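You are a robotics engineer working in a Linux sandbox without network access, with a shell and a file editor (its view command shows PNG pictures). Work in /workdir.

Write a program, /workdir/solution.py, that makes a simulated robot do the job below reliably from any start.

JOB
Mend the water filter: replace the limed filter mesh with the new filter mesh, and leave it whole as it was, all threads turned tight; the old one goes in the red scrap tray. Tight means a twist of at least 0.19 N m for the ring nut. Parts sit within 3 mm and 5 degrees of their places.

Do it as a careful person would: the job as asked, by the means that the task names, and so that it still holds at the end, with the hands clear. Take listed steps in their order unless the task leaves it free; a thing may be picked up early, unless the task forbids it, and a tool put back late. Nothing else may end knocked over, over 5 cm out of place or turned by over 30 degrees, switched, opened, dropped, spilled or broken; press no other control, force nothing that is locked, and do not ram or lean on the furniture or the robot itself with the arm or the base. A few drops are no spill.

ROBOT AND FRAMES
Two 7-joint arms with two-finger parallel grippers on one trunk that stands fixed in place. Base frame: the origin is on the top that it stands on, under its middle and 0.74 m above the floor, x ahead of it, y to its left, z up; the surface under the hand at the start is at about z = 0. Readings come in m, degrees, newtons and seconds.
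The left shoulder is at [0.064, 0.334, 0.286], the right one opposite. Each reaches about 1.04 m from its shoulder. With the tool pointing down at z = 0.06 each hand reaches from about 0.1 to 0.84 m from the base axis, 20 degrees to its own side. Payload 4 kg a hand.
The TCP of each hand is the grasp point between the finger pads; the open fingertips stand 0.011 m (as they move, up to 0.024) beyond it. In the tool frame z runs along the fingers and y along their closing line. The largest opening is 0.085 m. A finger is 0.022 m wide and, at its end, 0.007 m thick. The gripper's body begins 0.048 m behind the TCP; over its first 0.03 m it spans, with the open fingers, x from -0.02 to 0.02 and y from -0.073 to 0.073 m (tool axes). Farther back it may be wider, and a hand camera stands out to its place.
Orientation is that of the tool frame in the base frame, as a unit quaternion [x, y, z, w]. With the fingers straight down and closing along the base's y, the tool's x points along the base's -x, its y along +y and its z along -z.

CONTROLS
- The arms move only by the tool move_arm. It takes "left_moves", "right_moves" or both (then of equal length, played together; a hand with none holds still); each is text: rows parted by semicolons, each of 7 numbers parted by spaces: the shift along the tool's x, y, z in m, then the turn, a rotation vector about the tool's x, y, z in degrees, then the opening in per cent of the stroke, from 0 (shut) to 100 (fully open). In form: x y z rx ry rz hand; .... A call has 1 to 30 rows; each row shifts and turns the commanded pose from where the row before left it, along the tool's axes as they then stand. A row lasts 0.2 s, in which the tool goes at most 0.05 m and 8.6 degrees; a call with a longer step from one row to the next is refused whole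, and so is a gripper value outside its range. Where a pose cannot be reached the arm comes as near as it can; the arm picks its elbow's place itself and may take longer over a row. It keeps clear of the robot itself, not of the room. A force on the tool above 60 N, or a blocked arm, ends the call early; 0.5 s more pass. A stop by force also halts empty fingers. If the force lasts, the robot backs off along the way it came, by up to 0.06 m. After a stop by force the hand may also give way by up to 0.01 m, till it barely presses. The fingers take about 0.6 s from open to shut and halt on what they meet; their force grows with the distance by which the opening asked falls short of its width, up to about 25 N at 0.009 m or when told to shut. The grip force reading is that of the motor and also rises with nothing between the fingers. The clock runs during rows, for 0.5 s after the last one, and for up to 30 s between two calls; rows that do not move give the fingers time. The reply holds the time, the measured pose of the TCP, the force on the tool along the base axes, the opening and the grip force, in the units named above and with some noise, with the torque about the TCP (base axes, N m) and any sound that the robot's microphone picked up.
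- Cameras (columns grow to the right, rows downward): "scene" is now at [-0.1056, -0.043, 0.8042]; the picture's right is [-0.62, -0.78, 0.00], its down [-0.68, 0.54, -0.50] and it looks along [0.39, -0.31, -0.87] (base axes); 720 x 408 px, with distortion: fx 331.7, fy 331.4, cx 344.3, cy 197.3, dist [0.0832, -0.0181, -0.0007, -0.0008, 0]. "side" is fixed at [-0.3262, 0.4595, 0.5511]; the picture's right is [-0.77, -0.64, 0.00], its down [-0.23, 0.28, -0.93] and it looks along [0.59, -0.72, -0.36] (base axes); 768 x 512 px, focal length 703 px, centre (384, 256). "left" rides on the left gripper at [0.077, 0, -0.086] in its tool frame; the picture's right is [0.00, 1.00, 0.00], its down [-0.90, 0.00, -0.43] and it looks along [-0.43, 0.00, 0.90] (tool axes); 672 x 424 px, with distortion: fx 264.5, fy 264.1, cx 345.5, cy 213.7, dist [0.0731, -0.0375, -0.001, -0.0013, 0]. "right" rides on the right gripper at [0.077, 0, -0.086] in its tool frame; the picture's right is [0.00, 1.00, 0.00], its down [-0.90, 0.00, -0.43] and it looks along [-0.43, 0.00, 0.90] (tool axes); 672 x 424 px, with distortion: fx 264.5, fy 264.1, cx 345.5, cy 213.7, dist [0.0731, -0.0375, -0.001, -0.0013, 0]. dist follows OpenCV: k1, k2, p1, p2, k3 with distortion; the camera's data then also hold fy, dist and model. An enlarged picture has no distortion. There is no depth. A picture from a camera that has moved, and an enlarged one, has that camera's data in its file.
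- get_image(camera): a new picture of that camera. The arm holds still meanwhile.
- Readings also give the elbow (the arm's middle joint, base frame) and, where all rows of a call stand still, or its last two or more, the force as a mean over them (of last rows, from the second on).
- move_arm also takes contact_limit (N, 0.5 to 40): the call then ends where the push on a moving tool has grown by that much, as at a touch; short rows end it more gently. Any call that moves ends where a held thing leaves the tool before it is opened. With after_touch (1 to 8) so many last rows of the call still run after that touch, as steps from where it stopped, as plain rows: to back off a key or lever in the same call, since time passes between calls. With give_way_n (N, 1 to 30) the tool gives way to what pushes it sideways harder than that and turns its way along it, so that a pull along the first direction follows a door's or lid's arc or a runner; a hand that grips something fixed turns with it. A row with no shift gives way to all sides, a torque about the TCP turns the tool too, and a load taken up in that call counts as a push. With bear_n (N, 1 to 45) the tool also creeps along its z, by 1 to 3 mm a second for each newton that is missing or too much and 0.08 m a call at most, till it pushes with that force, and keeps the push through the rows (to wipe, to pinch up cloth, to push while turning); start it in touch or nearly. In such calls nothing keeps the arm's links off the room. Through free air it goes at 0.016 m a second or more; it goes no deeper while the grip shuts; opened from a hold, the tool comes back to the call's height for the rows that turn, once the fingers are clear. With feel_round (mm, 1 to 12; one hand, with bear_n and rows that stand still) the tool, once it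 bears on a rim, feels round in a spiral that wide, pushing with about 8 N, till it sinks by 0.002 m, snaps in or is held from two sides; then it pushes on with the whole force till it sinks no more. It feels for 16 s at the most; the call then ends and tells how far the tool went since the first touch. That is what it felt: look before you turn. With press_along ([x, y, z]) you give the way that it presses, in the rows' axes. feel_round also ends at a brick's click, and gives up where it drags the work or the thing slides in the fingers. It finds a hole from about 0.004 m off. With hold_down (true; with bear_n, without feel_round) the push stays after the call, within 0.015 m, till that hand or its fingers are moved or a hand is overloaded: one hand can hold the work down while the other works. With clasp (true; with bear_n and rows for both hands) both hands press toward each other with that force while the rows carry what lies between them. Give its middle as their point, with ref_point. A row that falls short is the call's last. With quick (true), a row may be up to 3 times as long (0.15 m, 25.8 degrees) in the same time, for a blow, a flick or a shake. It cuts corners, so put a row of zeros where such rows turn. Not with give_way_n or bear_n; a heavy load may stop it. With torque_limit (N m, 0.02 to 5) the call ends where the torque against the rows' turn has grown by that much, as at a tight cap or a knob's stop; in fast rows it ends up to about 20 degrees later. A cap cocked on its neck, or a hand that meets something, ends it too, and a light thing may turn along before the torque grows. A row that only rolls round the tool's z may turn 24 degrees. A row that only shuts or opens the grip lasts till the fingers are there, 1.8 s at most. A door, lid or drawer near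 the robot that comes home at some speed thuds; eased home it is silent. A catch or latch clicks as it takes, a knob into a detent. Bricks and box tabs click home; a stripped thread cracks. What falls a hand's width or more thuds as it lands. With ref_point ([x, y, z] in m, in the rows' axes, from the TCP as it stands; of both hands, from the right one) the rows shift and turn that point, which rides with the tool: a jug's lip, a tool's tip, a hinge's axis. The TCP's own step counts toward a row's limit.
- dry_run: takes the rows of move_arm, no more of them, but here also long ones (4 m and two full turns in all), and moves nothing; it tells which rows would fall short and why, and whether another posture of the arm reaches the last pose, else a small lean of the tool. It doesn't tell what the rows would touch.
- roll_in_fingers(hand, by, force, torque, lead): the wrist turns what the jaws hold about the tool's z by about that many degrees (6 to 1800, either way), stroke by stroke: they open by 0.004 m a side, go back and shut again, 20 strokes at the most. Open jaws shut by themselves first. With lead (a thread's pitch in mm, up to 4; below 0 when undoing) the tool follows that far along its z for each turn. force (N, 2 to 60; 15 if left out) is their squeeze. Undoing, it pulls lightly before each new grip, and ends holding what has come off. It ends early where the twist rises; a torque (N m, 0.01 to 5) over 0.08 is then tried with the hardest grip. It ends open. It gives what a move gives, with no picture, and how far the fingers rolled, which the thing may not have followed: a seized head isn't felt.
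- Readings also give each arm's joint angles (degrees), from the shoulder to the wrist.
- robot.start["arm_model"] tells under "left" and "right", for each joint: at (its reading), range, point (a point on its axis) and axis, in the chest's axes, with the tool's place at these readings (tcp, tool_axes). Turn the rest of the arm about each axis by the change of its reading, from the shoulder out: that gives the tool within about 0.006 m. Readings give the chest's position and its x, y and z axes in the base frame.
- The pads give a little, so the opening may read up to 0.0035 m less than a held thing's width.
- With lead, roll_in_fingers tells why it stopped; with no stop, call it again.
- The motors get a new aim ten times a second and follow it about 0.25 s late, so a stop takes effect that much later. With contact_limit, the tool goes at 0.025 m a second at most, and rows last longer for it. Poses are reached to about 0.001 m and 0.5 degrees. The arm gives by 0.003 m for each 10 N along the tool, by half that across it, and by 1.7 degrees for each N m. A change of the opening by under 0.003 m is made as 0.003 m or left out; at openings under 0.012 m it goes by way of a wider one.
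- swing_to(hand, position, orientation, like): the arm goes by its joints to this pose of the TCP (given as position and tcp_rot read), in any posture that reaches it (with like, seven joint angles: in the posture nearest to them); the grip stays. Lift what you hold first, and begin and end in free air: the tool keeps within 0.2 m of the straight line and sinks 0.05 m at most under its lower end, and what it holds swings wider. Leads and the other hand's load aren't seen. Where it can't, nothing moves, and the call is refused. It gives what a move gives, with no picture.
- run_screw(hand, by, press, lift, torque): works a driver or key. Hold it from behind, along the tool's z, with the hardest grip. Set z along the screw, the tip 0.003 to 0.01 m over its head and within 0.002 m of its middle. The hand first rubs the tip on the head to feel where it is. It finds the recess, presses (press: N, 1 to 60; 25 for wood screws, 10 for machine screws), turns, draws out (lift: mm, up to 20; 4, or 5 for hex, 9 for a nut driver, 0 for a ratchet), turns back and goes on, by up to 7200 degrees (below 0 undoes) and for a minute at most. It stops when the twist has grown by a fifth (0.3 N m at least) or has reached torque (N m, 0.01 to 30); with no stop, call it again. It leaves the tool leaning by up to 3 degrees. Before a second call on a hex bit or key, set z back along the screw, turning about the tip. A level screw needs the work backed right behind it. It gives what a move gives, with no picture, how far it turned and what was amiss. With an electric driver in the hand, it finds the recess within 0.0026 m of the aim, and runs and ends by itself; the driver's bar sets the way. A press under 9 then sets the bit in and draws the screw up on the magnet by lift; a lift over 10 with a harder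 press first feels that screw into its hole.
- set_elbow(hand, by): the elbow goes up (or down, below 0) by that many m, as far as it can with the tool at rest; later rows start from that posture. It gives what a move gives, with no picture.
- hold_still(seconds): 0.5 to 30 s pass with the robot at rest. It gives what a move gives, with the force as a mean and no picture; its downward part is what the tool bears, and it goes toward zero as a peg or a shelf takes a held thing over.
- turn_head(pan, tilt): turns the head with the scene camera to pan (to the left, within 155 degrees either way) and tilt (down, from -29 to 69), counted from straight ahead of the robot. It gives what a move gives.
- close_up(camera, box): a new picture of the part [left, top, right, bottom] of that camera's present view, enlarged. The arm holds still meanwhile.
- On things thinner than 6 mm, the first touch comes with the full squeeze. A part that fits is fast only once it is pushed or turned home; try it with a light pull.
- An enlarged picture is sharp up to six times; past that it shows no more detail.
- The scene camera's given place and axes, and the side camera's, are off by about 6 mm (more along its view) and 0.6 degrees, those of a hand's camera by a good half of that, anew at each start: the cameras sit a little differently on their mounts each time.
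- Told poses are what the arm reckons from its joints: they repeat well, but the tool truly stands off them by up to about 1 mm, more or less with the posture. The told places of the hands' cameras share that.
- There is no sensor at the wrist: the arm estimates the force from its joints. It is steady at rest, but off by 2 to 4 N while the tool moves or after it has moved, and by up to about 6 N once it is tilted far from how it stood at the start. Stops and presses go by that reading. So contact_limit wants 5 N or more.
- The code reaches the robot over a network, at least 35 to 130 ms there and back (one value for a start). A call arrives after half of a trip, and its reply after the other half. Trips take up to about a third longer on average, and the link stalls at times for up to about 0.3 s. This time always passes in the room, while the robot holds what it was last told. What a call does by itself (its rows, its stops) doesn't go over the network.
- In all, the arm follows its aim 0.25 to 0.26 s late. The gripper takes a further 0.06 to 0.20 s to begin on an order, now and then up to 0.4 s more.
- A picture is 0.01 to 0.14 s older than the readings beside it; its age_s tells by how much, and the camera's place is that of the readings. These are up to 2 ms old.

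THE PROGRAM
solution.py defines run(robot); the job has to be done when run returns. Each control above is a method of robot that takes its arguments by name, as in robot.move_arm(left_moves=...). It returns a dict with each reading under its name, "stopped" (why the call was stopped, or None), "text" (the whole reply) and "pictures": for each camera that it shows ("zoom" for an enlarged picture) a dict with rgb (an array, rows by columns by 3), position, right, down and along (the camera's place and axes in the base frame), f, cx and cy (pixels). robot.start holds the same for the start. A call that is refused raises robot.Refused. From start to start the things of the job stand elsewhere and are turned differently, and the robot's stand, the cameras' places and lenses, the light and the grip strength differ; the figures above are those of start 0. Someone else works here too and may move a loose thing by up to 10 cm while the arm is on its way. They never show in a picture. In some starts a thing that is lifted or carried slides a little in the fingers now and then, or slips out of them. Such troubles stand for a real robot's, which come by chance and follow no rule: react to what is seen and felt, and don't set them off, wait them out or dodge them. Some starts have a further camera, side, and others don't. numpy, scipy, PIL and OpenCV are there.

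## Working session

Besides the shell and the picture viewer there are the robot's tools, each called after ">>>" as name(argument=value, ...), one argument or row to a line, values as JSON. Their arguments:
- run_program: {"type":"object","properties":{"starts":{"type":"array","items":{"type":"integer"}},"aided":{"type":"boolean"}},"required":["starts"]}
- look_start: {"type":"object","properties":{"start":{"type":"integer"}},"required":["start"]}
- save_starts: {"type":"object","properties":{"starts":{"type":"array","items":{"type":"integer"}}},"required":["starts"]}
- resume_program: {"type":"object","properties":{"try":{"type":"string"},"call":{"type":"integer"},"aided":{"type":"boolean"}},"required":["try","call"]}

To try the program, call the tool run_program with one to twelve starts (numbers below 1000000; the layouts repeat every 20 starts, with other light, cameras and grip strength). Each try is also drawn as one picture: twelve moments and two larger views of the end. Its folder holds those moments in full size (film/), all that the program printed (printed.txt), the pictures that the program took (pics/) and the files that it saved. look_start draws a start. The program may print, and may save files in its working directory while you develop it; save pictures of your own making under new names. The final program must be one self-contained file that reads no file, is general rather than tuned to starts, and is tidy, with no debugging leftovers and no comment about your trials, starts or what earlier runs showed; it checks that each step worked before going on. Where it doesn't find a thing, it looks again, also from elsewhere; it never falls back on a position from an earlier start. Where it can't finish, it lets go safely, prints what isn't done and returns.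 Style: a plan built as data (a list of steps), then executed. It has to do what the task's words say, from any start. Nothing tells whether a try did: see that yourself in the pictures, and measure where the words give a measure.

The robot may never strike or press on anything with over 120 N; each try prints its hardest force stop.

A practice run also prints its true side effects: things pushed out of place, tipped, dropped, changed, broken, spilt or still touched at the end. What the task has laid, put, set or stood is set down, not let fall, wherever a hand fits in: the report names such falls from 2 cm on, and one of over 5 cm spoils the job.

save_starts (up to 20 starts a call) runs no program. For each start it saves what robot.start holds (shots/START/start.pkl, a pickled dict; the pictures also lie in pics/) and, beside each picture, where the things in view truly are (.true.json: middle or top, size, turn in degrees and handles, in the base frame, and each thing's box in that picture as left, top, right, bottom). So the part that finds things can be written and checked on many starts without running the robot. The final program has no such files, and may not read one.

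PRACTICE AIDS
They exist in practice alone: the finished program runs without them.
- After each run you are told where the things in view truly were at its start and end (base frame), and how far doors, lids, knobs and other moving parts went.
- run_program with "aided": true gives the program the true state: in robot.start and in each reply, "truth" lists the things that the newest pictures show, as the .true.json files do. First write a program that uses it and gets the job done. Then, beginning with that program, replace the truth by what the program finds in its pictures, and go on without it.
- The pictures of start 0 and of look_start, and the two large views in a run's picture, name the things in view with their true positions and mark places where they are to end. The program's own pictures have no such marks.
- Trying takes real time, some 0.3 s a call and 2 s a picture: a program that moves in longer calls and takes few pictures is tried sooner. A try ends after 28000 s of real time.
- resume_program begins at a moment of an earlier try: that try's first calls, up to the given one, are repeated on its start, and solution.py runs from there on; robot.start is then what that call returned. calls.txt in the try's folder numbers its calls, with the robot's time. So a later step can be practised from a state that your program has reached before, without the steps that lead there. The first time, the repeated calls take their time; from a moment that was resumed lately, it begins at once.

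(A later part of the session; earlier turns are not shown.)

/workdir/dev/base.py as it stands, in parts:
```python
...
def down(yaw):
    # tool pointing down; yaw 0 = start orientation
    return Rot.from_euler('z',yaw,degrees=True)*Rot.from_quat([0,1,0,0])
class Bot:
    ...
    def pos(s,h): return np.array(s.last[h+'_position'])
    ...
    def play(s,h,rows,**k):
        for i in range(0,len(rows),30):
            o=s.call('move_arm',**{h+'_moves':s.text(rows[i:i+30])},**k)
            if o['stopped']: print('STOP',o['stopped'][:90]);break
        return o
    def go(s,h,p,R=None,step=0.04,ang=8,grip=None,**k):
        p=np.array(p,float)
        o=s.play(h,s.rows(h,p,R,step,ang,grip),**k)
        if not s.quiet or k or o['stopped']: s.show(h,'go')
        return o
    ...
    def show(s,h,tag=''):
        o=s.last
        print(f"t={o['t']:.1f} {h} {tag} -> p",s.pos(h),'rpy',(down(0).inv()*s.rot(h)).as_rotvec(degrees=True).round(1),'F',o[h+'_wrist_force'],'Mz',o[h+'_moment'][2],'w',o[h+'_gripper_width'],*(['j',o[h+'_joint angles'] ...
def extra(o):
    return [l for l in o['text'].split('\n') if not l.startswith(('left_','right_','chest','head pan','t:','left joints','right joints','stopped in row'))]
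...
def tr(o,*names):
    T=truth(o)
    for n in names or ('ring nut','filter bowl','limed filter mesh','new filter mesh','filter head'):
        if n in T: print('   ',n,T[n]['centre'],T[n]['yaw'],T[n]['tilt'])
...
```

View /workdir/view/a.png

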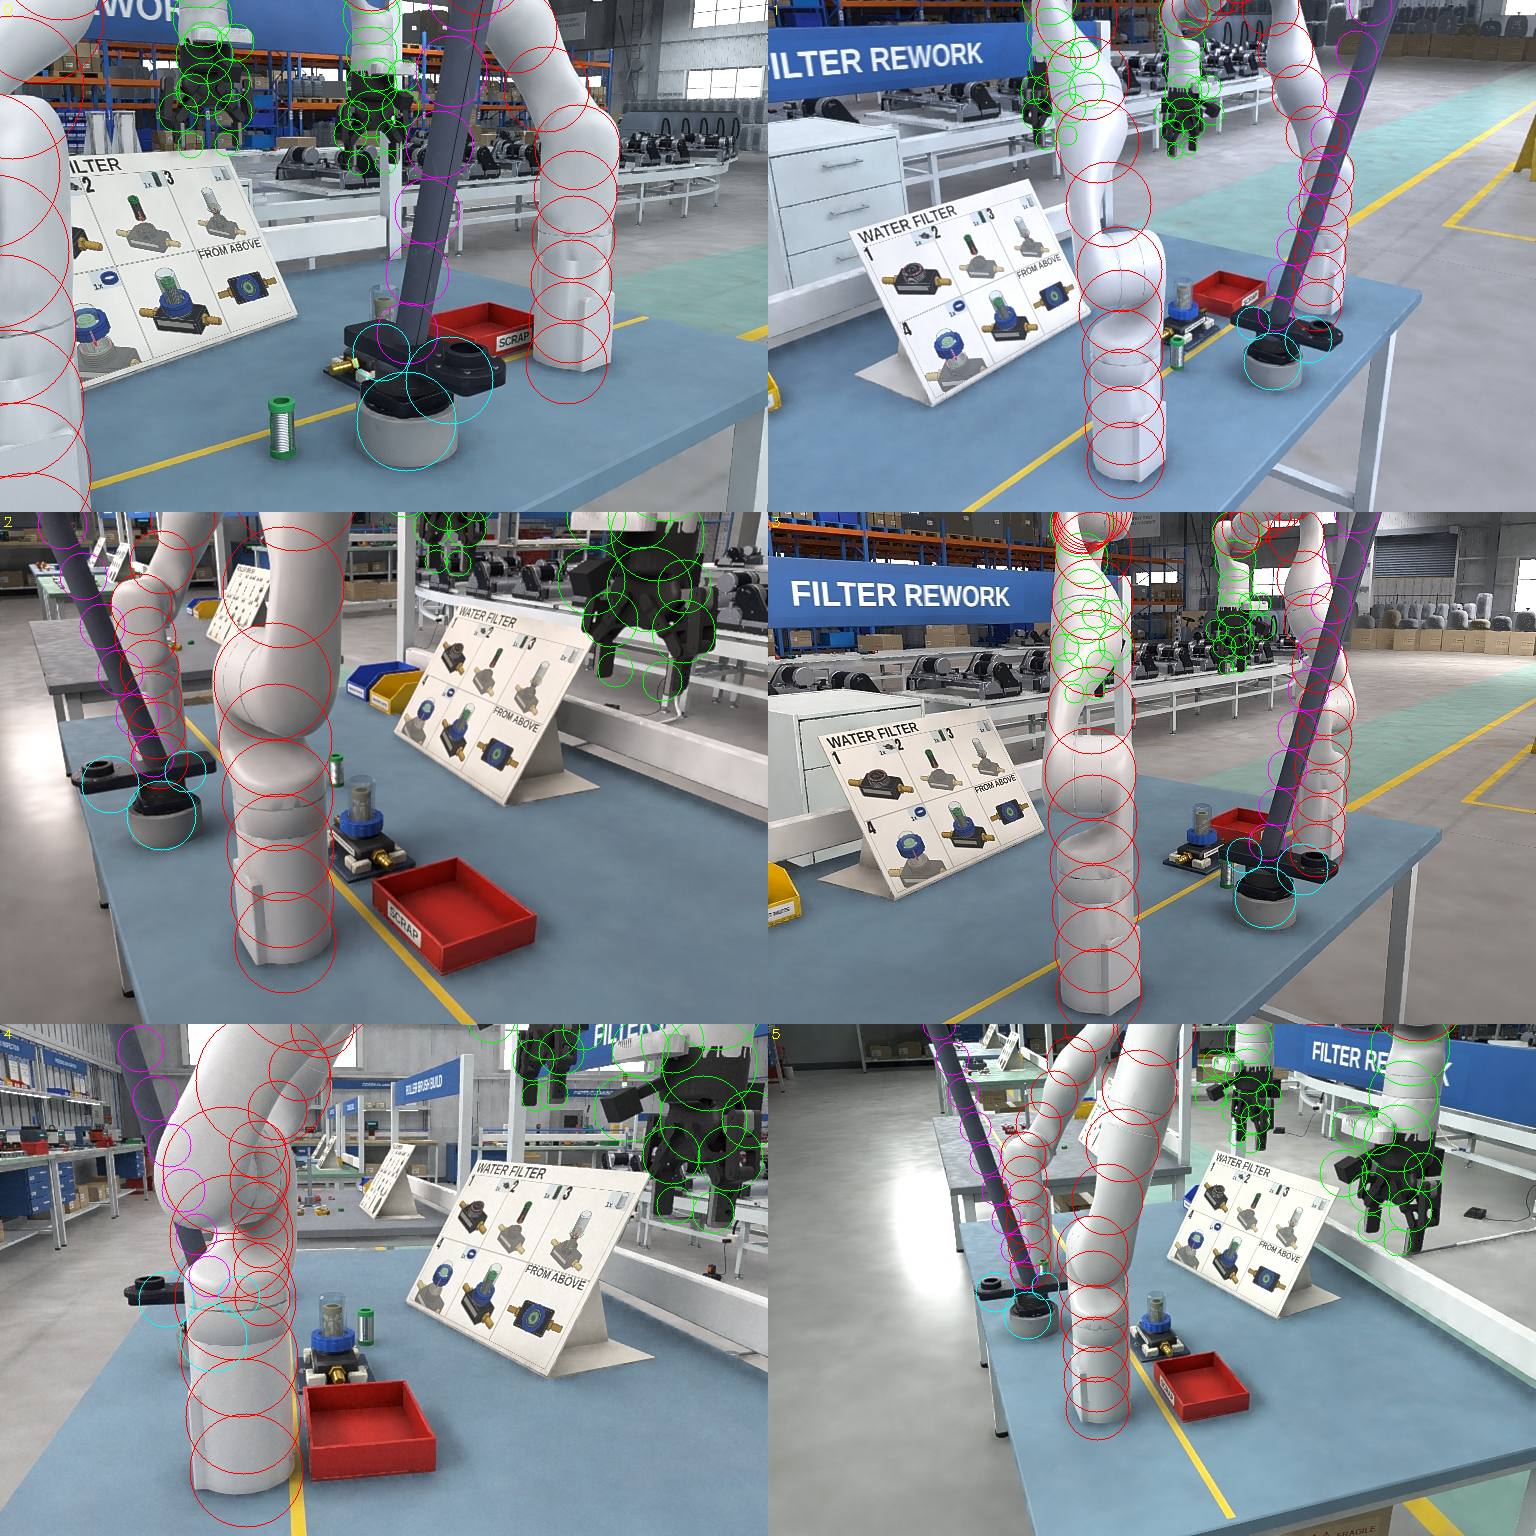

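```bash
cd /workdir; sed -n 84,96p runs/008_start1/calls.txt | tr '\n' ';'; cat > dev/e3.py <<'E'
def run(robot):
    b=Bot(robot);h='left';b.grip[h]=0;b.quiet=True
    c=np.array([.215,-.1,.052]);R=down(-230)
    print(b.pos(h));p0=b.pos(h)
    o=robot.dry_run(left_moves='0 0 -0.05 0 0 0 0');print(o)
    o=robot.dry_run(left_moves='0 0 -0.05 0 0 0 0; 0.5 0 0 0 0 0 0; 0 0 0 0 0 300 0');print(o)
    o=robot.dry_run(right_moves='0.3 0.3 0.1 0 0 0 100; 0.2 0 0 0 0 0 100');print(o)
    for i in range(8):
        b.play(h,[[0.004*(-1)**i,0.003*(-1)**i,0,0,0,0,0]]);print((b.pos(h)-p0)*1e3,end=' ')
    print()
    for i in range(4):
        b.play(h,[[0.0004,0,0,0,0,0,0]]);print((b.pos(h)-p0)*1e3,end=' ')
    print()
    for off,kw in ((0.002,dict(bear_n=4,give_way_n=1)),(0.002,dict(bear_n=4)),(0.003,dict(bear_n=5,feel_round=4))):
        b.go(h,[c[0]+off,c[1],0.109],R,step=0.02)
        b.go(h,[c[0]+off,c[1],0.109],R,step=0.02);b.show(h);tr(b.last,'new filter mesh','filter head')
        o=b.play(h,[[0,0,0,0,0,0,0]]*15,**kw);print(kw,extra(o));b.show(h);tr(b.last,'new filter mesh','filter head')
        b.go(h,b.pos(h)*[1,1,0]+[0,0,.115],R,step=0.003)
E
cat dev/base.py dev/e3.py > solution.py
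```

```text
84 160.5 s close_up;85 160.6 s get_image;86 160.7 s close_up;87 162.1 s move_arm;88 163.3 s move_arm;89 165.1 s move_arm;90 168.4 s move_arm;91 169.4 s move_arm;92 169.5 s get_image;93 169.6 s close_up;94 170.3 s move_arm;95 171.1 s move_arm;96 172.9 s move_arm;
```

>>> resume_program(
  try="runs/008_start1",
  call=93,
  aided=true,
)

```text
start 1: the program ran to its end; ended at 200 s after 27 calls; force stops 0; side effects: wj wf mesh is still touched; picture: runs/009_start1/film.png
truly, at the start (base frame, m): new filter mesh middle [0.243, 0.177, 0.027], turned -146.0 degrees; filter bowl middle [0.215, -0.1, 0.079], turned -90.0 degrees; ring nut middle [0.215, -0.1, 0.052], turned -90.0 degrees; limed filter mesh middle [0.215, -0.1, 0.07], turned -90.0 degrees; red scrap tray top [0.23, -0.29, 0.004], turned -90.0 degrees; leaflet middle [0.576, 0.14, 0.133], turned -108.0 degrees; filter head middle [0.215, -0.1, 0.032], turned -90.0 degrees; scrap tray middle [0.23, -0.29, 0.018], turned -90.0 degrees
truly, at the end (base frame, m): new filter mesh middle [0.216, -0.1, 0.091], turned -146.0 degrees; filter bowl middle [0.335, -0.04, 0.033], turned -90.0 degrees; ring nut middle [0.335, -0.15, 0.009], turned -50.0 degrees; limed filter mesh middle [0.231, -0.271, 0.031], turned -90.0 degrees; red scrap tray top [0.23, -0.29, 0.004], turned -90.0 degrees; filter head middle [0.215, -0.1, 0.032], turned -90.0 degrees; scrap tray middle [0.23, -0.29, 0.018], turned -90.0 degrees; leaflet middle [0.576, 0.14, 0.133], turned -108.0 degrees
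name': 'ring nut', 'centre': [0.335, -0.15, 0.009], 'size': [0.058, 0.058, 0.017], 'yaw': -50.0, 'tilt': 0, 'foot_top_z': [0.0, 0.017]}, {'name': 'limed filter mesh', 'centre': [0.231, -0.271, 0.031], 'size': [0.025, 0.025, 0.054], 'yaw': -90.0, 'tilt': 0, 'foot_top_z': [0.004, 0.058]}, {'name': 'red scrap tray', 'top': [0.23, -0.29, 0.004], 'size': [0.14, 0.11], 'yaw': -90.0}, {'name': 'filter head', 'centre': [0.215, -0.1, 0.032], 'size': [0.16, 0.056, 0.047], 'yaw': -90.0, 'tilt': 0, 'foot_top_z': [0.008, 0.055]}, {'name': 'scrap tray', 'centre': [0.23, -0.29, 0.018], 'size': [0.15, 0.12, 0.035], 'yaw': -90.0, 'tilt': 0, 'foot_top_z': [0.0, 0.035]}, {'name': 'leaflet', 'centre': [0.576, 0.14, 0.133], 'size': [0.42, 0.193, 0.265], 'yaw': -108.0, 'tilt': 0, 'foot_top_z': [0.0, 0.265]}], 'pictures': {}}
[ 0.1 -5.   0.1] [ 0.4 -0.4  0.2] [ 0.2 -5.4 -0.5] [ 0.6 -0.5 -0.5] [ 0.3 -5.5 -0.6] [0.3 0.  0.1] [ 0.5 -5.5  0.3] [ 0.5 -0.1 -0.3] 
[ 0.4 -0.3 -0.3] [ 0.4 -1.3 -0.2] [ 1.5 -1.2 -0.4] [ 1.4 -1.2 -0.5] 
t=180.7 left  -> p [ 0.2173 -0.0994  0.1083] rpy [   0.1   -0.3 -129.9] F [-1.3, 1.1, 1.3] Mz 0.03 w 0.0248
    new filter mesh [0.218, -0.098, 0.084] -146.0 1
    filter head [0.215, -0.1, 0.032] -90.0 0
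{'bear_n': 4, 'give_way_n': 1} []
t=184.2 left  -> p [ 0.2177 -0.1001  0.1065] rpy [  -1.2   -0.7 -131. ] F [-1.2, -0.3, 6.6] Mz 0.14 w 0.0248
    new filter mesh [0.218, -0.099, 0.082] -145.0 1
    filter head [0.215, -0.1, 0.032] -90.0 0
t=187.0 left  -> p [ 0.2176 -0.0999  0.1091] rpy [  -0.3   -0.3 -129.9] F [-1.5, -0.6, 0.3] Mz 0.01 w 0.0248
    new filter mesh [0.218, -0.099, 0.085] -146.0 0
    filter head [0.215, -0.1, 0.032] -90.0 0
{'bear_n': 4} []
t=190.6 left  -> p [ 0.2174 -0.1002  0.1065] rpy [  -0.3   -0.1 -129.9] F [-1.4, 1.9, 2.7] Mz 0.07 w 0.0248
    new filter mesh [0.218, -0.099, 0.082] -146.0 0
    filter head [0.215, -0.1, 0.032] -90.0 0
t=193.3 left  -> p [ 0.2176 -0.1008  0.109 ] rpy [  -0.     0.3 -129.9] F [-1.0, 0.7, 1.5] Mz 0.05 w 0.0248
    new filter mesh [0.218, -0.1, 0.084] -146.0 0
    filter head [0.215, -0.1, 0.032] -90.0 0
STOP stopped in row 15 (left hand): it sank and bears again, or is held from two sides; the com
{'bear_n': 5, 'feel_round': 4} ['the left tool went since the first touch: [-0.0004, 0.0012, -0.0105]']
t=198.2 left  -> p [ 0.2162 -0.1002  0.0946] rpy [  -0.9    1.  -129.9] F [-2.1, -0.5, 1.8] Mz -0.08 w 0.0248
    new filter mesh [0.216, -0.099, 0.07] -146.0 1
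    filter head [0.215, -0.1, 0.032] -90.0 0
```

```bash
cd /workdir; cut -c1-900 runs/009_start1/printed.txt | head -14
```

```text
[ 0.2149 -0.0994  0.1253]
{'stopped': None, 'text': 'every row is in reach', 'every row is in reach': '', 'truth': [{'name': 'new filter mesh', 'centre': [0.215, -0.099, 0.101], 'size': [0.025, 0.025, 0.054], 'yaw': -146.0, 'tilt': 0, 'foot_top_z': [0.074, 0.128]}, {'name': 'filter bowl', 'centre': [0.335, -0.04, 0.033], 'size': [0.045, 0.045, 0.066], 'yaw': -90.0, 'tilt': 0, 'foot_top_z': [0.0, 0.066]}, {'name': 'ring nut', 'centre': [0.335, -0.15, 0.009], 'size': [0.058, 0.058, 0.017], 'yaw': -50.0, 'tilt': 0, 'foot_top_z': [0.0, 0.017]}, {'name': 'limed filter mesh', 'centre': [0.231, -0.271, 0.031], 'size': [0.025, 0.025, 0.054], 'yaw': -90.0, 'tilt': 0, 'foot_top_z': [0.004, 0.058]}, {'name': 'red scrap tray', 'top': [0.23, -0.29, 0.004], 'size': [0.14, 0.11], 'yaw': -90.0}, {'name': 'filter head', 'centre': [0.215, -0.1, 0.032], 'size': [0.16, 0.056, 0.047], 'yaw': -90.0, 'tilt': 0, 'foot_top_z': [0.008, 0.
{'stopped': None, 'text': 'left hand would fall short: row 2, 3 (row 2: joint 4 at its end (1 is at the shoulder); short by 0.238 m and 0.0 degrees; no clear posture reaches the last pose from here)', 'left hand would fall short': 'row 2, 3 (row 2: joint 4 at its end (1 is at the shoulder); short by 0.238 m and 0.0 degrees; no clear posture reaches the last pose from here)', 'truth': [{'name': 'new filter mesh', 'centre': [0.215, -0.099, 0.101], 'size': [0.025, 0.025, 0.054], 'yaw': -146.0, 'tilt': 0, 'foot_top_z': [0.074, 0.128]}, {'name': 'filter bowl', 'centre': [0.335, -0.04, 0.033], 'size': [0.045, 0.045, 0.066], 'yaw': -90.0, 'tilt': 0, 'foot_top_z': [0.0, 0.066]}, {'name': 'ring nut', 'centre': [0.335, -0.15, 0.009], 'size':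 [0.058, 0.058, 0.017], 'yaw': -50.0, 'tilt': 0, 'foot_top_z': [0.0, 0.017]}, {'name': 'limed filter mesh', 'centre': [0.231, -0.271, 0.031], 'size': [0.025, 0
{'stopped': None, 'text': 'right hand would fall short: row 1, 2 (row 1: the arm would meet the other arm; short by 0.082 m and 0.0 degrees; another posture of the arm reaches the last pose)', 'right hand would fall short': 'row 1, 2 (row 1: the arm would meet the other arm; short by 0.082 m and 0.0 degrees; another posture of the arm reaches the last pose)', 'truth': [{'name': 'new filter mesh', 'centre': [0.215, -0.099, 0.101], 'size': [0.025, 0.025, 0.054], 'yaw': -146.0, 'tilt': 0, 'foot_top_z': [0.074, 0.128]}, {'name': 'filter bowl', 'centre': [0.335, -0.04, 0.033], 'size': [0.045, 0.045, 0.066], 'yaw': -90.0, 'tilt': 0, 'foot_top_z': [0.0, 0.066]}, {'name': 'ring nut', 'centre': [0.335, -0.15, 0.009], 'size': [0.058, 0.058, 0.017], 'yaw': -50.0, 'tilt': 0, 'foot_top_z': [0.0, 0.017]}, {'name': 'limed filter mesh', 'centre': [0.231, -0.271, 0.031], 'size': [0.025, 0.025, 0.054], 'y
[ 0.1 -5.   0.1] [ 0.4 -0.4  0.2] [ 0.2 -5.4 -0.5] [ 0.6 -0.5 -0.5] [ 0.3 -5.5 -0.6] [0.3 0.  0.1] [ 0.5 -5.5  0.3] [ 0.5 -0.1 -0.3] 
[ 0.4 -0.3 -0.3] [ 0.4 -1.3 -0.2] [ 1.5 -1.2 -0.4] [ 1.4 -1.2 -0.5] 
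t=180.7 left  -> p [ 0.2173 -0.0994  0.1083] rpy [   0.1   -0.3 -129.9] F [-1.3, 1.1, 1.3] Mz 0.03 w 0.0248
    new filter mesh [0.218, -0.098, 0.084] -146.0 1
    filter head [0.215, -0.1, 0.032] -90.0 0
{'bear_n': 4, 'give_way_n': 1} []
t=184.2 left  -> p [ 0.2177 -0.1001  0.1065] rpy [  -1.2   -0.7 -131. ] F [-1.2, -0.3, 6.6] Mz 0.14 w 0.0248
    new filter mesh [0.218, -0.099, 0.082] -145.0 1
    filter head [0.215, -0.1, 0.032] -90.0 0
t=187.0 left  -> p [ 0.2176 -0.0999  0.1091] rpy [  -0.3   -0.3 -129.9] F [-1.5, -0.6, 0.3] Mz 0.01 w 0.0248
```

```bash
cd /workdir; mkdir -p src; cat > src/10_head.py <<'E'
"""Mend the water filter: ring nut, bowl and limed mesh come off; the new mesh, bowl and nut go on.

Lengths are in metres and angles in degrees, in the base frame. A hand's pose is
[x, y, z, heading, tilt]: the heading is the compass direction of the camera side of the hand,
and the tilt leans the fingers toward it, about their closing line.
"""
from dataclasses import dataclass

import cv2
import numpy as np
from scipy import ndimage, optimize
from scipy.spatial.transform import Rotation

UP = np.array([0.0, 0.0, 1.0])
STROKE = 0.085


class Trouble(Exception):
    """A step cannot be finished."""


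class Lost(Exception):
    """A part is not in the fingers, or not where it should be: look for it and take it anew."""


# ---------------------------------------------------------------------------- the parts

@dataclass(frozen=True)
class Part:
    name: str
    colour: str
    height: float
    radius: float       # at its widest
    width: float        # where the fingers take it
    grip: float         # height of the grasp point above its foot
    seat: float         # height of its foot when it is put on the filter head
    over: float         # height of what it must be lifted over there


NUT = Part("ring nut", "blue", 0.017, 0.029, 0.058, 0.0245, 0.0495, 0.112)
BOWL = Part("filter bowl", "clear", 0.066, 0.0225, 0.036, 0.046, 0.046, 0.097)
OLD_MESH = Part("limed filter mesh", "beige", 0.054, 0.0125, 0.025, 0.045, 0.043, 0.055)
NEW_MESH = Part("new filter mesh", "green", 0.054, 0.0125, 0.025, 0.045, 0.043, 0.055)

NUT_TIGHT_Z = 0.043     # foot of the ring nut when it is screwed home
NUT_PITCH_MM = 3.0
NUT_TORQUE = 0.4        # N m, well above the 0.19 asked for
HEAD_RADIUS, HEAD_HEIGHT = 0.08, 0.04
TRAY_SIZE, TRAY_RIM, TRAY_FLOOR = (0.15, 0.12), 0.035, 0.004


@dataclass
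class Place:
    """Where a part is: the middle of its foot, and the direction from there to its top."""
    foot: np.ndarray
    axis: np.ndarray

    def at(self, height):
        return self.foot + height * self.axis


def standing(xy, z=0.0):
    return Place(np.array([xy[0], xy[1], z], float), UP)


# ---------------------------------------------------------------------------- geometry

def unit(v):
    return v / np.linalg.norm(v, axis=-1, keepdims=True)


def wrap(angle):
    return (angle + 180.0) % 360.0 - 180.0


def level(heading):
    """The level unit vector of a compass direction."""
    a = np.radians(heading)
    return np.stack([np.cos(a), np.sin(a), np.zeros_like(a)], -1)


def bearing(v):
    return np.degrees(np.arctan2(v[..., 1], v[..., 0]))


def axes_of(pose):
    """The tool's x, y and z, as the columns of a matrix, for one pose or many."""
    ahead, tilt = level(pose[..., 3]), np.radians(pose[..., 4:5])
    x = np.cos(tilt) * ahead + np.sin(tilt) * UP
    z = np.sin(tilt) * ahead - np.cos(tilt) * UP
    return np.stack([x, np.cross(z, x), z], -1)


def shifted(pose, by):
    return pose + np.concatenate([by, np.zeros(np.shape(by)[:-1] + (2,))], -1)


def drawn_back(pose, by):
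    """The pose moved back along the fingers."""
    return shifted(pose, -by * axes_of(pose)[..., 2])


def string_of_balls(start, end, count):
    steps = np.linspace(0.0, 1.0, count)[:, None]
    return np.asarray(start)[..., None, :] * (1 - steps) + np.asarray(end)[..., None, :] * steps

E
cat > src/30_arm.py <<'E'

# ---------------------------------------------------------------------------- the robot's body

# Balls (x, y, z, radius) that cover a hand with its cameras and wrist, in the tool frame.
HAND_BALLS = np.array([
    (0, 0.048, -0.045, 0.026), (0, -0.048, -0.045, 0.026), (0, 0.035, -0.075, 0.03),
    (0, -0.035, -0.075, 0.03), (0, 0, -0.09, 0.04), (0.078, 0, -0.095, 0.03),
    (-0.05, 0, -0.085, 0.028), (0, 0, -0.135, 0.043), (0.055, 0.025, -0.15, 0.026),
    (0.055, -0.025, -0.15, 0.026), (0, 0, -0.19, 0.043), (0, 0, -0.25, 0.05), (0, 0, -0.31, 0.058)])
# The mast of the head, with its foot, in the base frame.
MAST_BALLS = np.vstack([
    string_of_balls((0, 0, 0.1, 0.026), (-0.2, 0, 0.78, 0.026), 18),
    [(0, 0, 0.03, 0.052), (0.043, 0.012, 0.095, 0.026), (0.043, -0.012, 0.095, 0.026), (-0.06, 0, 0.095, 0.045)]])


def ball_gaps(first, second):
    """The least gap between two sets of balls, for each of many poses."""
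    apart = np.linalg.norm(first[..., :, None, :3] - second[..., None, :, :3], axis=-1)
    return (apart - first[..., :, None, 3] - second[..., None, :, 3]).min(axis=(-1, -2))


def with_radius(points, radius):
    return np.concatenate([points, np.broadcast_to(np.asarray(radius)[..., None], points.shape[:-1] + (1,))], -1)


class Link:
    """The line to the robot; it keeps the newest readings."""

    def __init__(self, robot):
        self.robot = robot
        self.readings = robot.start

    def call(self, control, **arguments):
        reply = getattr(self.robot, control)(**arguments)
        if "left_position" in reply:
            self.readings = reply
        return reply


class Arm:
    """One arm: its reach, its readings and its moves."""

    def __init__(self, link, side):
        self.link, self.side = link, side
        start = link.robot.start
        model = start["arm_model"][side]
        points = np.array(model["point"]) + start["chest position"]
        self.shoulder = np.array([*points[0, :2], points[1, 2]])
        self.upper_arm = np.linalg.norm(points[3] - points[1])
        self.forearm = np.linalg.norm(points[5] - points[3])
        self.hand_length = np.linalg.norm(np.array(model["tcp"]) - model["point"][5])
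        self.roll_sign = -np.sign(np.dot(model["axis"][6], model["tool_axes"][2]))
        self.outward = np.sign(self.shoulder[1])
        self.column = np.vstack([with_radius(string_of_balls(self.shoulder * (1, 1, 0), self.shoulder, 8), 0.05),
                                 [(*self.shoulder, 0.07)]])
        self.opening = self.width
        self.take_bearings()

    # readings

    def reading(self, name):
        return np.array(self.link.readings[f"{self.side}_{name}"])

    @property
    def position(self):
        return self.reading("position")

    @property
    def axes(self):
        return Rotation.from_quat(self.reading("tcp_rot")).as_matrix()

    @property
    def width(self):
        return float(self.reading("gripper_width"))

    @property
    def pose(self):
        """The pose that the hand was sent to."""
        heading = bearing(self.aim_axes[:, 1]) + 90.0
        z = self.aim_axes[:, 2]
        return np.array([*self.aim, heading, np.degrees(np.arctan2(z @ level(heading), -z[2]))])

    def take_bearings(self):
        """Count further rows from where the tool is now."""
        self.aim, self.aim_axes = self.position, self.axes

    def azimuth(self, point):
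        return bearing(point[..., :3] - self.shoulder)

    def twist(self):
        """How far the hand is turned from facing away from the shoulder, as the wrist has wound it."""
        pose = self.pose
        wound = self.roll_sign * self.reading("joint angles")[6]
        return wound + wrap(pose[3] - self.azimuth(pose) - wound)

    # the model

    def posture(self, poses):
        """Elbow, wrist and a reach margin (negative out of reach) for poses, with the elbow up."""
        axes = axes_of(poses)
        wrist = poses[..., :3] - self.hand_length * axes[..., 2]
        span = np.linalg.norm(wrist - self.shoulder, axis=-1, keepdims=True)
        along = (wrist - self.shoulder) / span
        hinge = unit(np.cross(UP, along))
        near = (self.upper_arm ** 2 - self.forearm ** 2 + span ** 2) / (2 * span)
        rise = np.sqrt(np.maximum(self.upper_arm ** 2 - near ** 2, 0.0))
        elbow = self.shoulder + near * along + rise * np.cross(along, hinge)
        forearm = unit(wrist - elbow)
        wrist_hinge = np.cross(forearm, axes[..., 2])
        bend = np.degrees(np.arctan2(np.sum(wrist_hinge * hinge, -1), np.sum(forearm * axes[..., 2], -1)))
        fold = np.degrees(np.arccos(np.clip(np.sum(forearm * axes[..., 2], -1), -1, 1)))
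        roll = np.degrees(np.arccos(np.clip(-np.sum(unit(wrist_hinge) * axes[..., 1], -1), -1, 1)))
        span = span[..., 0]
        slack = 0.002 * np.minimum(np.minimum(bend - 5.0, 115.0 - fold), 160.0 - roll)
        reach = np.minimum(span - 0.25, self.upper_arm + self.forearm - 0.008 - span)
        return elbow, wrist, np.minimum(reach, slack)

    def hand_balls(self, poses, opening):
        """Balls that cover the hand and its fingers at these poses."""
        y = opening / 2 + 0.006
        balls = np.vstack([HAND_BALLS, [(0, side * y, z, 0.014) for side in (-1, 1) for z in (0.009, -0.012)]])
        return with_radius(poses[..., None, :3] + np.einsum("...ij,kj->...ki", axes_of(poses), balls[:, :3]), balls[:, 3])

    def link_balls(self, elbow, wrist):
        shoulder = np.broadcast_to(self.shoulder, elbow.shape)
        return (with_radius(string_of_balls(shoulder, elbow, 7)[..., 1:, :], 0.052),
                with_radius(string_of_balls(elbow, wrist, 6), 0.048))

    def body(self):
        """Balls that cover the whole arm as it stands."""
        links = self.link_balls(self.reading("elbow"), self.position - self.hand_length * self.axes[:, 2])
        return np.vstack([self.column, *links, self.hand_balls(self.pose, self.width)])

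    # moves

    def rows(self, poses):
        """The rows that lead from the present aim through these poses."""
        rows, point, axes = [], self.aim, self.aim_axes
        for pose in poses:
            turn = Rotation.from_matrix(axes.T @ axes_of(pose)).as_rotvec(degrees=True)
            rows.append([*(axes.T @ (pose[:3] - point)), *turn])
            point, axes = pose[:3], axes_of(pose)
        return rows

    def moves(self, rows):
        percent = np.clip(100.0 * self.opening / STROKE, 0.0, 100.0)
        text = "; ".join(" ".join(f"{value:.6f}" for value in [*row, percent]) for row in rows)
        return {f"{self.side}_moves": text}

    def in_reach(self, poses):
        """Whether the robot itself finds that it can pass through these poses."""
        picked = np.unique(np.linspace(0, len(poses) - 1, min(len(poses), 30)).round().astype(int))
        return "fall short" not in self.link.call("dry_run", **self.moves(self.rows(poses[picked])))["text"]

    def follow(self, poses, **limits):
        """Pass through the poses, a row for each; tell whether the last one was reached."""
        for piece in np.array_split(poses, -(-len(poses) // 30)):
            reply = self.link.call("move_arm", **self.moves(self.rows(piece)), **limits)
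            miss = self.position - piece[-1, :3]
            if reply["stopped"] or np.linalg.norm(miss) > 0.012:
                self.take_bearings()
                return False
            self.aim, self.aim_axes = piece[-1, :3], axes_of(piece[-1])
        # The aim is only known from the readings after a stop, so let them correct it bit by bit.
        self.aim = self.aim + 0.25 * miss
        skew = Rotation.from_matrix(self.aim_axes.T @ self.axes).as_rotvec()
        self.aim_axes = self.aim_axes @ Rotation.from_rotvec(0.25 * skew).as_matrix()
        return np.linalg.norm(miss) < 0.004

    def line(self, goal, step):
        start = self.pose
        change = goal - start
        change[3] = wrap(change[3])
        count = int(max(np.linalg.norm(change[:3]) / step, np.linalg.norm(change[3:]) / 6.0)) + 1
        return start + change * np.minimum(np.arange(1, count + 2) / count, 1.0)[:, None]

    def move(self, goal, step=0.015):
        """Go straight to a pose nearby."""
        return self.follow(self.line(goal, step))

    def feel(self, goal, step=0.004, force=6.0):
        """Go straight toward a pose, but stop at a touch; tell whether the way was free."""
        return self.follow(self.line(goal, step), contact_limit=force)

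    def fingers(self, opening):
        self.opening = opening
        self.link.call("move_arm", **self.moves([[0.0] * 6] * 2))

    def work(self, control, **arguments):
        """A control in which the arm finds its own way."""
        reply = self.link.call(control, **arguments)
        self.take_bearings()
        return reply

    def lift_elbow(self):
        """Bring the elbow back up where turning the wrist has swung it aside."""
        elbow, _, _ = self.posture(self.pose)
        if np.linalg.norm(elbow - self.reading("elbow")) > 0.06:
            self.work("set_elbow", hand=self.side, by=float(elbow[2] - self.reading("elbow")[2] + 0.01))

E
cat > dev/e4.py <<'E'
def run(robot):
    link=Link(robot);arms=[Arm(link,s) for s in('right','left')]
    for a in arms:
        p=a.pose;print(a.side,p,a.twist(),a.posture(p)[2],a.reading('joint angles'))
        r0=np.linalg.norm((p[:3]-a.shoulder)[:2]);s=np.array([r0,a.azimuth(p),p[2],a.twist(),0])
        keys=[s,np.array([r0-.02,s[1],.36,s[3],0]),np.array([.33,s[1],.36,s[3]*.6,0]),np.array([.30,10*a.outward,.36,0,0])]
        P=[]
        for k0,k1 in zip(keys,keys[1:]):
            n=int(max(abs(k1[0]-k0[0])/.03,abs(k1[2]-k0[2])/.03,abs(k1[1]-k0[1])/4,abs(k1[3]-k0[3]+k1[1]-k0[1])/7))+1
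            for t in np.arange(1,n+1)/n:
                k=k0+(k1-k0)*t
                P.append([*(a.shoulder[:2]+k[0]*level(k[1])[:2]),k[2],k[1]+k[3],0])
        P=np.array(P+P[-1:])
        print(' reach',a.in_reach(P),a.follow(P),a.reading('joint angles'),a.reading('elbow'),a.posture(a.pose)[0].round(3))
        a.lift_elbow();print(' ',a.reading('joint angles'))
    link.call('turn_head',pan=0,tilt=60)
    o=link.call('get_image',camera='scene')
    import pickle
    pickle.dump(dict(pic=o['pictures']['scene'],readings={k:v for k,v in link.readings.items() if k!='pictures'},start={k:v for k,v in robot.start.items() if k!='pictures'},truth=o.get('truth')),open('survey.pkl','wb'))
E
cat src/10_head.py src/30_arm.py dev/e4.py > solution.py
```

```text
(no output)
```

>>> run_program(
  starts=[3,10],
  aided=true,
)

```text
start 3: the program ran to its end; ended at 14 s after 6 calls; force stops 0; side effects: none; picture: runs/010_start3/film.png
truly, at the start (base frame, m): new filter mesh middle [0.304, 0.323, 0.027], turned -108.0 degrees; filter bowl middle [0.215, -0.15, 0.079], turned -90.0 degrees; ring nut middle [0.215, -0.15, 0.052], turned -90.0 degrees; limed filter mesh middle [0.215, -0.15, 0.07], turned -90.0 degrees; red scrap tray top [0.23, -0.34, 0.004], turned -90.0 degrees; scrap tray middle [0.23, -0.34, 0.018], turned -90.0 degrees; leaflet middle [0.626, 0.132, 0.133], turned -94.0 degrees; filter head middle [0.215, -0.15, 0.032], turned -90.0 degrees
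truly, at the end (base frame, m): new filter mesh middle [0.304, 0.323, 0.027], turned -108.0 degrees; filter bowl middle [0.215, -0.15, 0.079], turned -90.0 degrees; ring nut middle [0.215, -0.15, 0.052], turned -90.0 degrees; limed filter mesh middle [0.215, -0.15, 0.07], turned -90.0 degrees; red scrap tray top [0.23, -0.34, 0.004], turned -90.0 degrees; scrap tray middle [0.23, -0.34, 0.018], turned -90.0 degrees; filter head middle [0.215, -0.15, 0.032], turned -90.0 degrees
right [  0.3968  -0.4509   0.313  180.       0.    ] -160.25895798784217 -0.0005179159756842751 [  17.8    8.2   44.    98.6   -5.9   75.5 -152.7]
 reach True True [21.9 -2.9 30.4 99.2  1.7 83.2 -1.6] [ 0.0459 -0.3431  0.706 ] [ 0.048 -0.328  0.707]
  [21.9 -2.9 30.4 99.2  1.7 83.2 -1.6]
left [ 4.58400000e-01 -3.08000000e-02  3.64400000e-01  1.79885409e+02
  1.14591406e-01] -137.95704960113176 0.03797695753697195 [ 44.7  32.3   6.   51.8  -3.3  96.1 140. ]
 reach True True [23.2 -3.1 31.9 99.4  1.7 83.3 -1.9] [0.045  0.3431 0.7059] [0.048 0.328 0.707]
  [23.2 -3.1 31.9 99.4  1.7 83.3 -1.9]

start 10: the program ran to its end; ended at 16 s after 7 calls; force stops 0; side effects: none; picture: runs/010_start10/film.png
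truly, at the start (base frame, m): new filter mesh middle [0.881, 0.177, 0.027], turned -64.0 degrees; filter bowl middle [0.35, 0.085, 0.079], turned 180.0 degrees; ring nut middle [0.35, 0.085, 0.052], turned 180.0 degrees; limed filter mesh middle [0.35, 0.085, 0.07], turned 180.0 degrees; red scrap tray top [0.16, 0.07, 0.004], turned -180.0 degrees; filter head middle [0.35, 0.085, 0.032], turned 180.0 degrees; leaflet middle [0.595, -0.253, 0.133], turned -164.0 degrees; scrap tray middle [0.16, 0.07, 0.018], turned -180.0 degrees
truly, at the end (base frame, m): new filter mesh middle [0.881, 0.177, 0.027], turned -64.0 degrees; filter bowl middle [0.35, 0.085, 0.079], turned 180.0 degrees; ring nut middle [0.35, 0.085, 0.052], turned 180.0 degrees; limed filter mesh middle [0.35, 0.085, 0.07], turned 180.0 degrees; red scrap tray top [0.16, 0.07, 0.004], turned -180.0 degrees; leaflet middle [0.595, -0.253, 0.133], turned -164.0 degrees; filter head middle [0.35, 0.085, 0.032], turned 180.0 degrees
right [ 3.65300000e-01 -9.20000000e-02  3.35300000e-01  1.80000000e+02
 -1.14591521e-01] 142.08476140538812 0.035968272253073676 [ 22.3  11.7 -19.3  88.9   3.9  80.1 138.1]
 reach True True [-1.5 -1.8  8.6 98.6  0.  83.2  0.3] [ 0.0469 -0.335   0.7062] [ 0.048 -0.328  0.706]
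  [-1.5 -1.8  8.6 98.6  0.  83.2  0.3]
left [ 3.59300000e-01  2.88000000e-01  3.58000000e-01  1.80114363e+02
 -1.14363597e-01] -171.8600842986107 -0.023682853117888158 [115.4 -34.5  65.3  99.9  31.1  95.  128.4]
 reach True True [61.8 -8.3 64.2 99.9  7.4 83.7 -8.7] [0.0419 0.382  0.7028] [0.048 0.328 0.706]
  [61.8 -8.3 64.2 99.9  7.4 83.7 -8.7]
```

```bash
cd /workdir; ls . src dev runs runs/010_start3; sed -i 's/np.array(\[.33,s\[1\],.36,s\[3\]\*.6,0\]),np.array(\[.30,10\*a.outward,.36,0,0\])/np.array([.38,s[1],.36,s[3]*.6,0]),np.array([.36,10*a.outward,.36,0,0])/; s/p=a.pose;print(a.side.*$/p=a.pose/; s/a.lift_elbow();print.*$/a.lift_elbow()/; s/,a.reading(.elbow.),a.posture(a.pose)\[0\].round(3))/)/' dev/e4.py; cat src/10_head.py src/30_arm.py dev/e4.py > solution.py; tail -18 solution.py
```

```text
.:
dev
pics
runs
shots
solution.py
src
start0
view

dev:
base.py
e1.py
e2.py
e3.py
e4.py
montage.py
overlay.py

runs:
002_start1
003_start1
004_start1
005_start1
006_start1
007_start1
008_start1
009_start1
010_start10
010_start3

runs/010_start3:
calls.txt
film
film.png
pics
printed.txt
solution.py
survey.pkl

src:
10_head.py
30_arm.py
    link=Link(robot);arms=[Arm(link,s) for s in('right','left')]
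    for a in arms:
        p=a.pose
        r0=np.linalg.norm((p[:3]-a.shoulder)[:2]);s=np.array([r0,a.azimuth(p),p[2],a.twist(),0])
        keys=[s,np.array([r0-.02,s[1],.36,s[3],0]),np.array([.38,s[1],.36,s[3]*.6,0]),np.array([.36,10*a.outward,.36,0,0])]
        P=[]
        for k0,k1 in zip(keys,keys[1:]):
            n=int(max(abs(k1[0]-k0[0])/.03,abs(k1[2]-k0[2])/.03,abs(k1[1]-k0[1])/4,abs(k1[3]-k0[3]+k1[1]-k0[1])/7))+1
            for t in np.arange(1,n+1)/n:
                k=k0+(k1-k0)*t
                P.append([*(a.shoulder[:2]+k[0]*level(k[1])[:2]),k[2],k[1]+k[3],0])
        P=np.array(P+P[-1:])
        print(' reach',a.in_reach(P),a.follow(P),a.reading('joint angles'))
        a.lift_elbow()
    link.call('turn_head',pan=0,tilt=60)
    o=link.call('get_image',camera='scene')
    import pickle
    pickle.dump(dict(pic=o['pictures']['scene'],readings={k:v for k,v in link.readings.items() if k!='pictures'},start={k:v for k,v in robot.start.items() if k!='pictures'},truth=o.get('truth')),open('survey.pkl','wb'))
```

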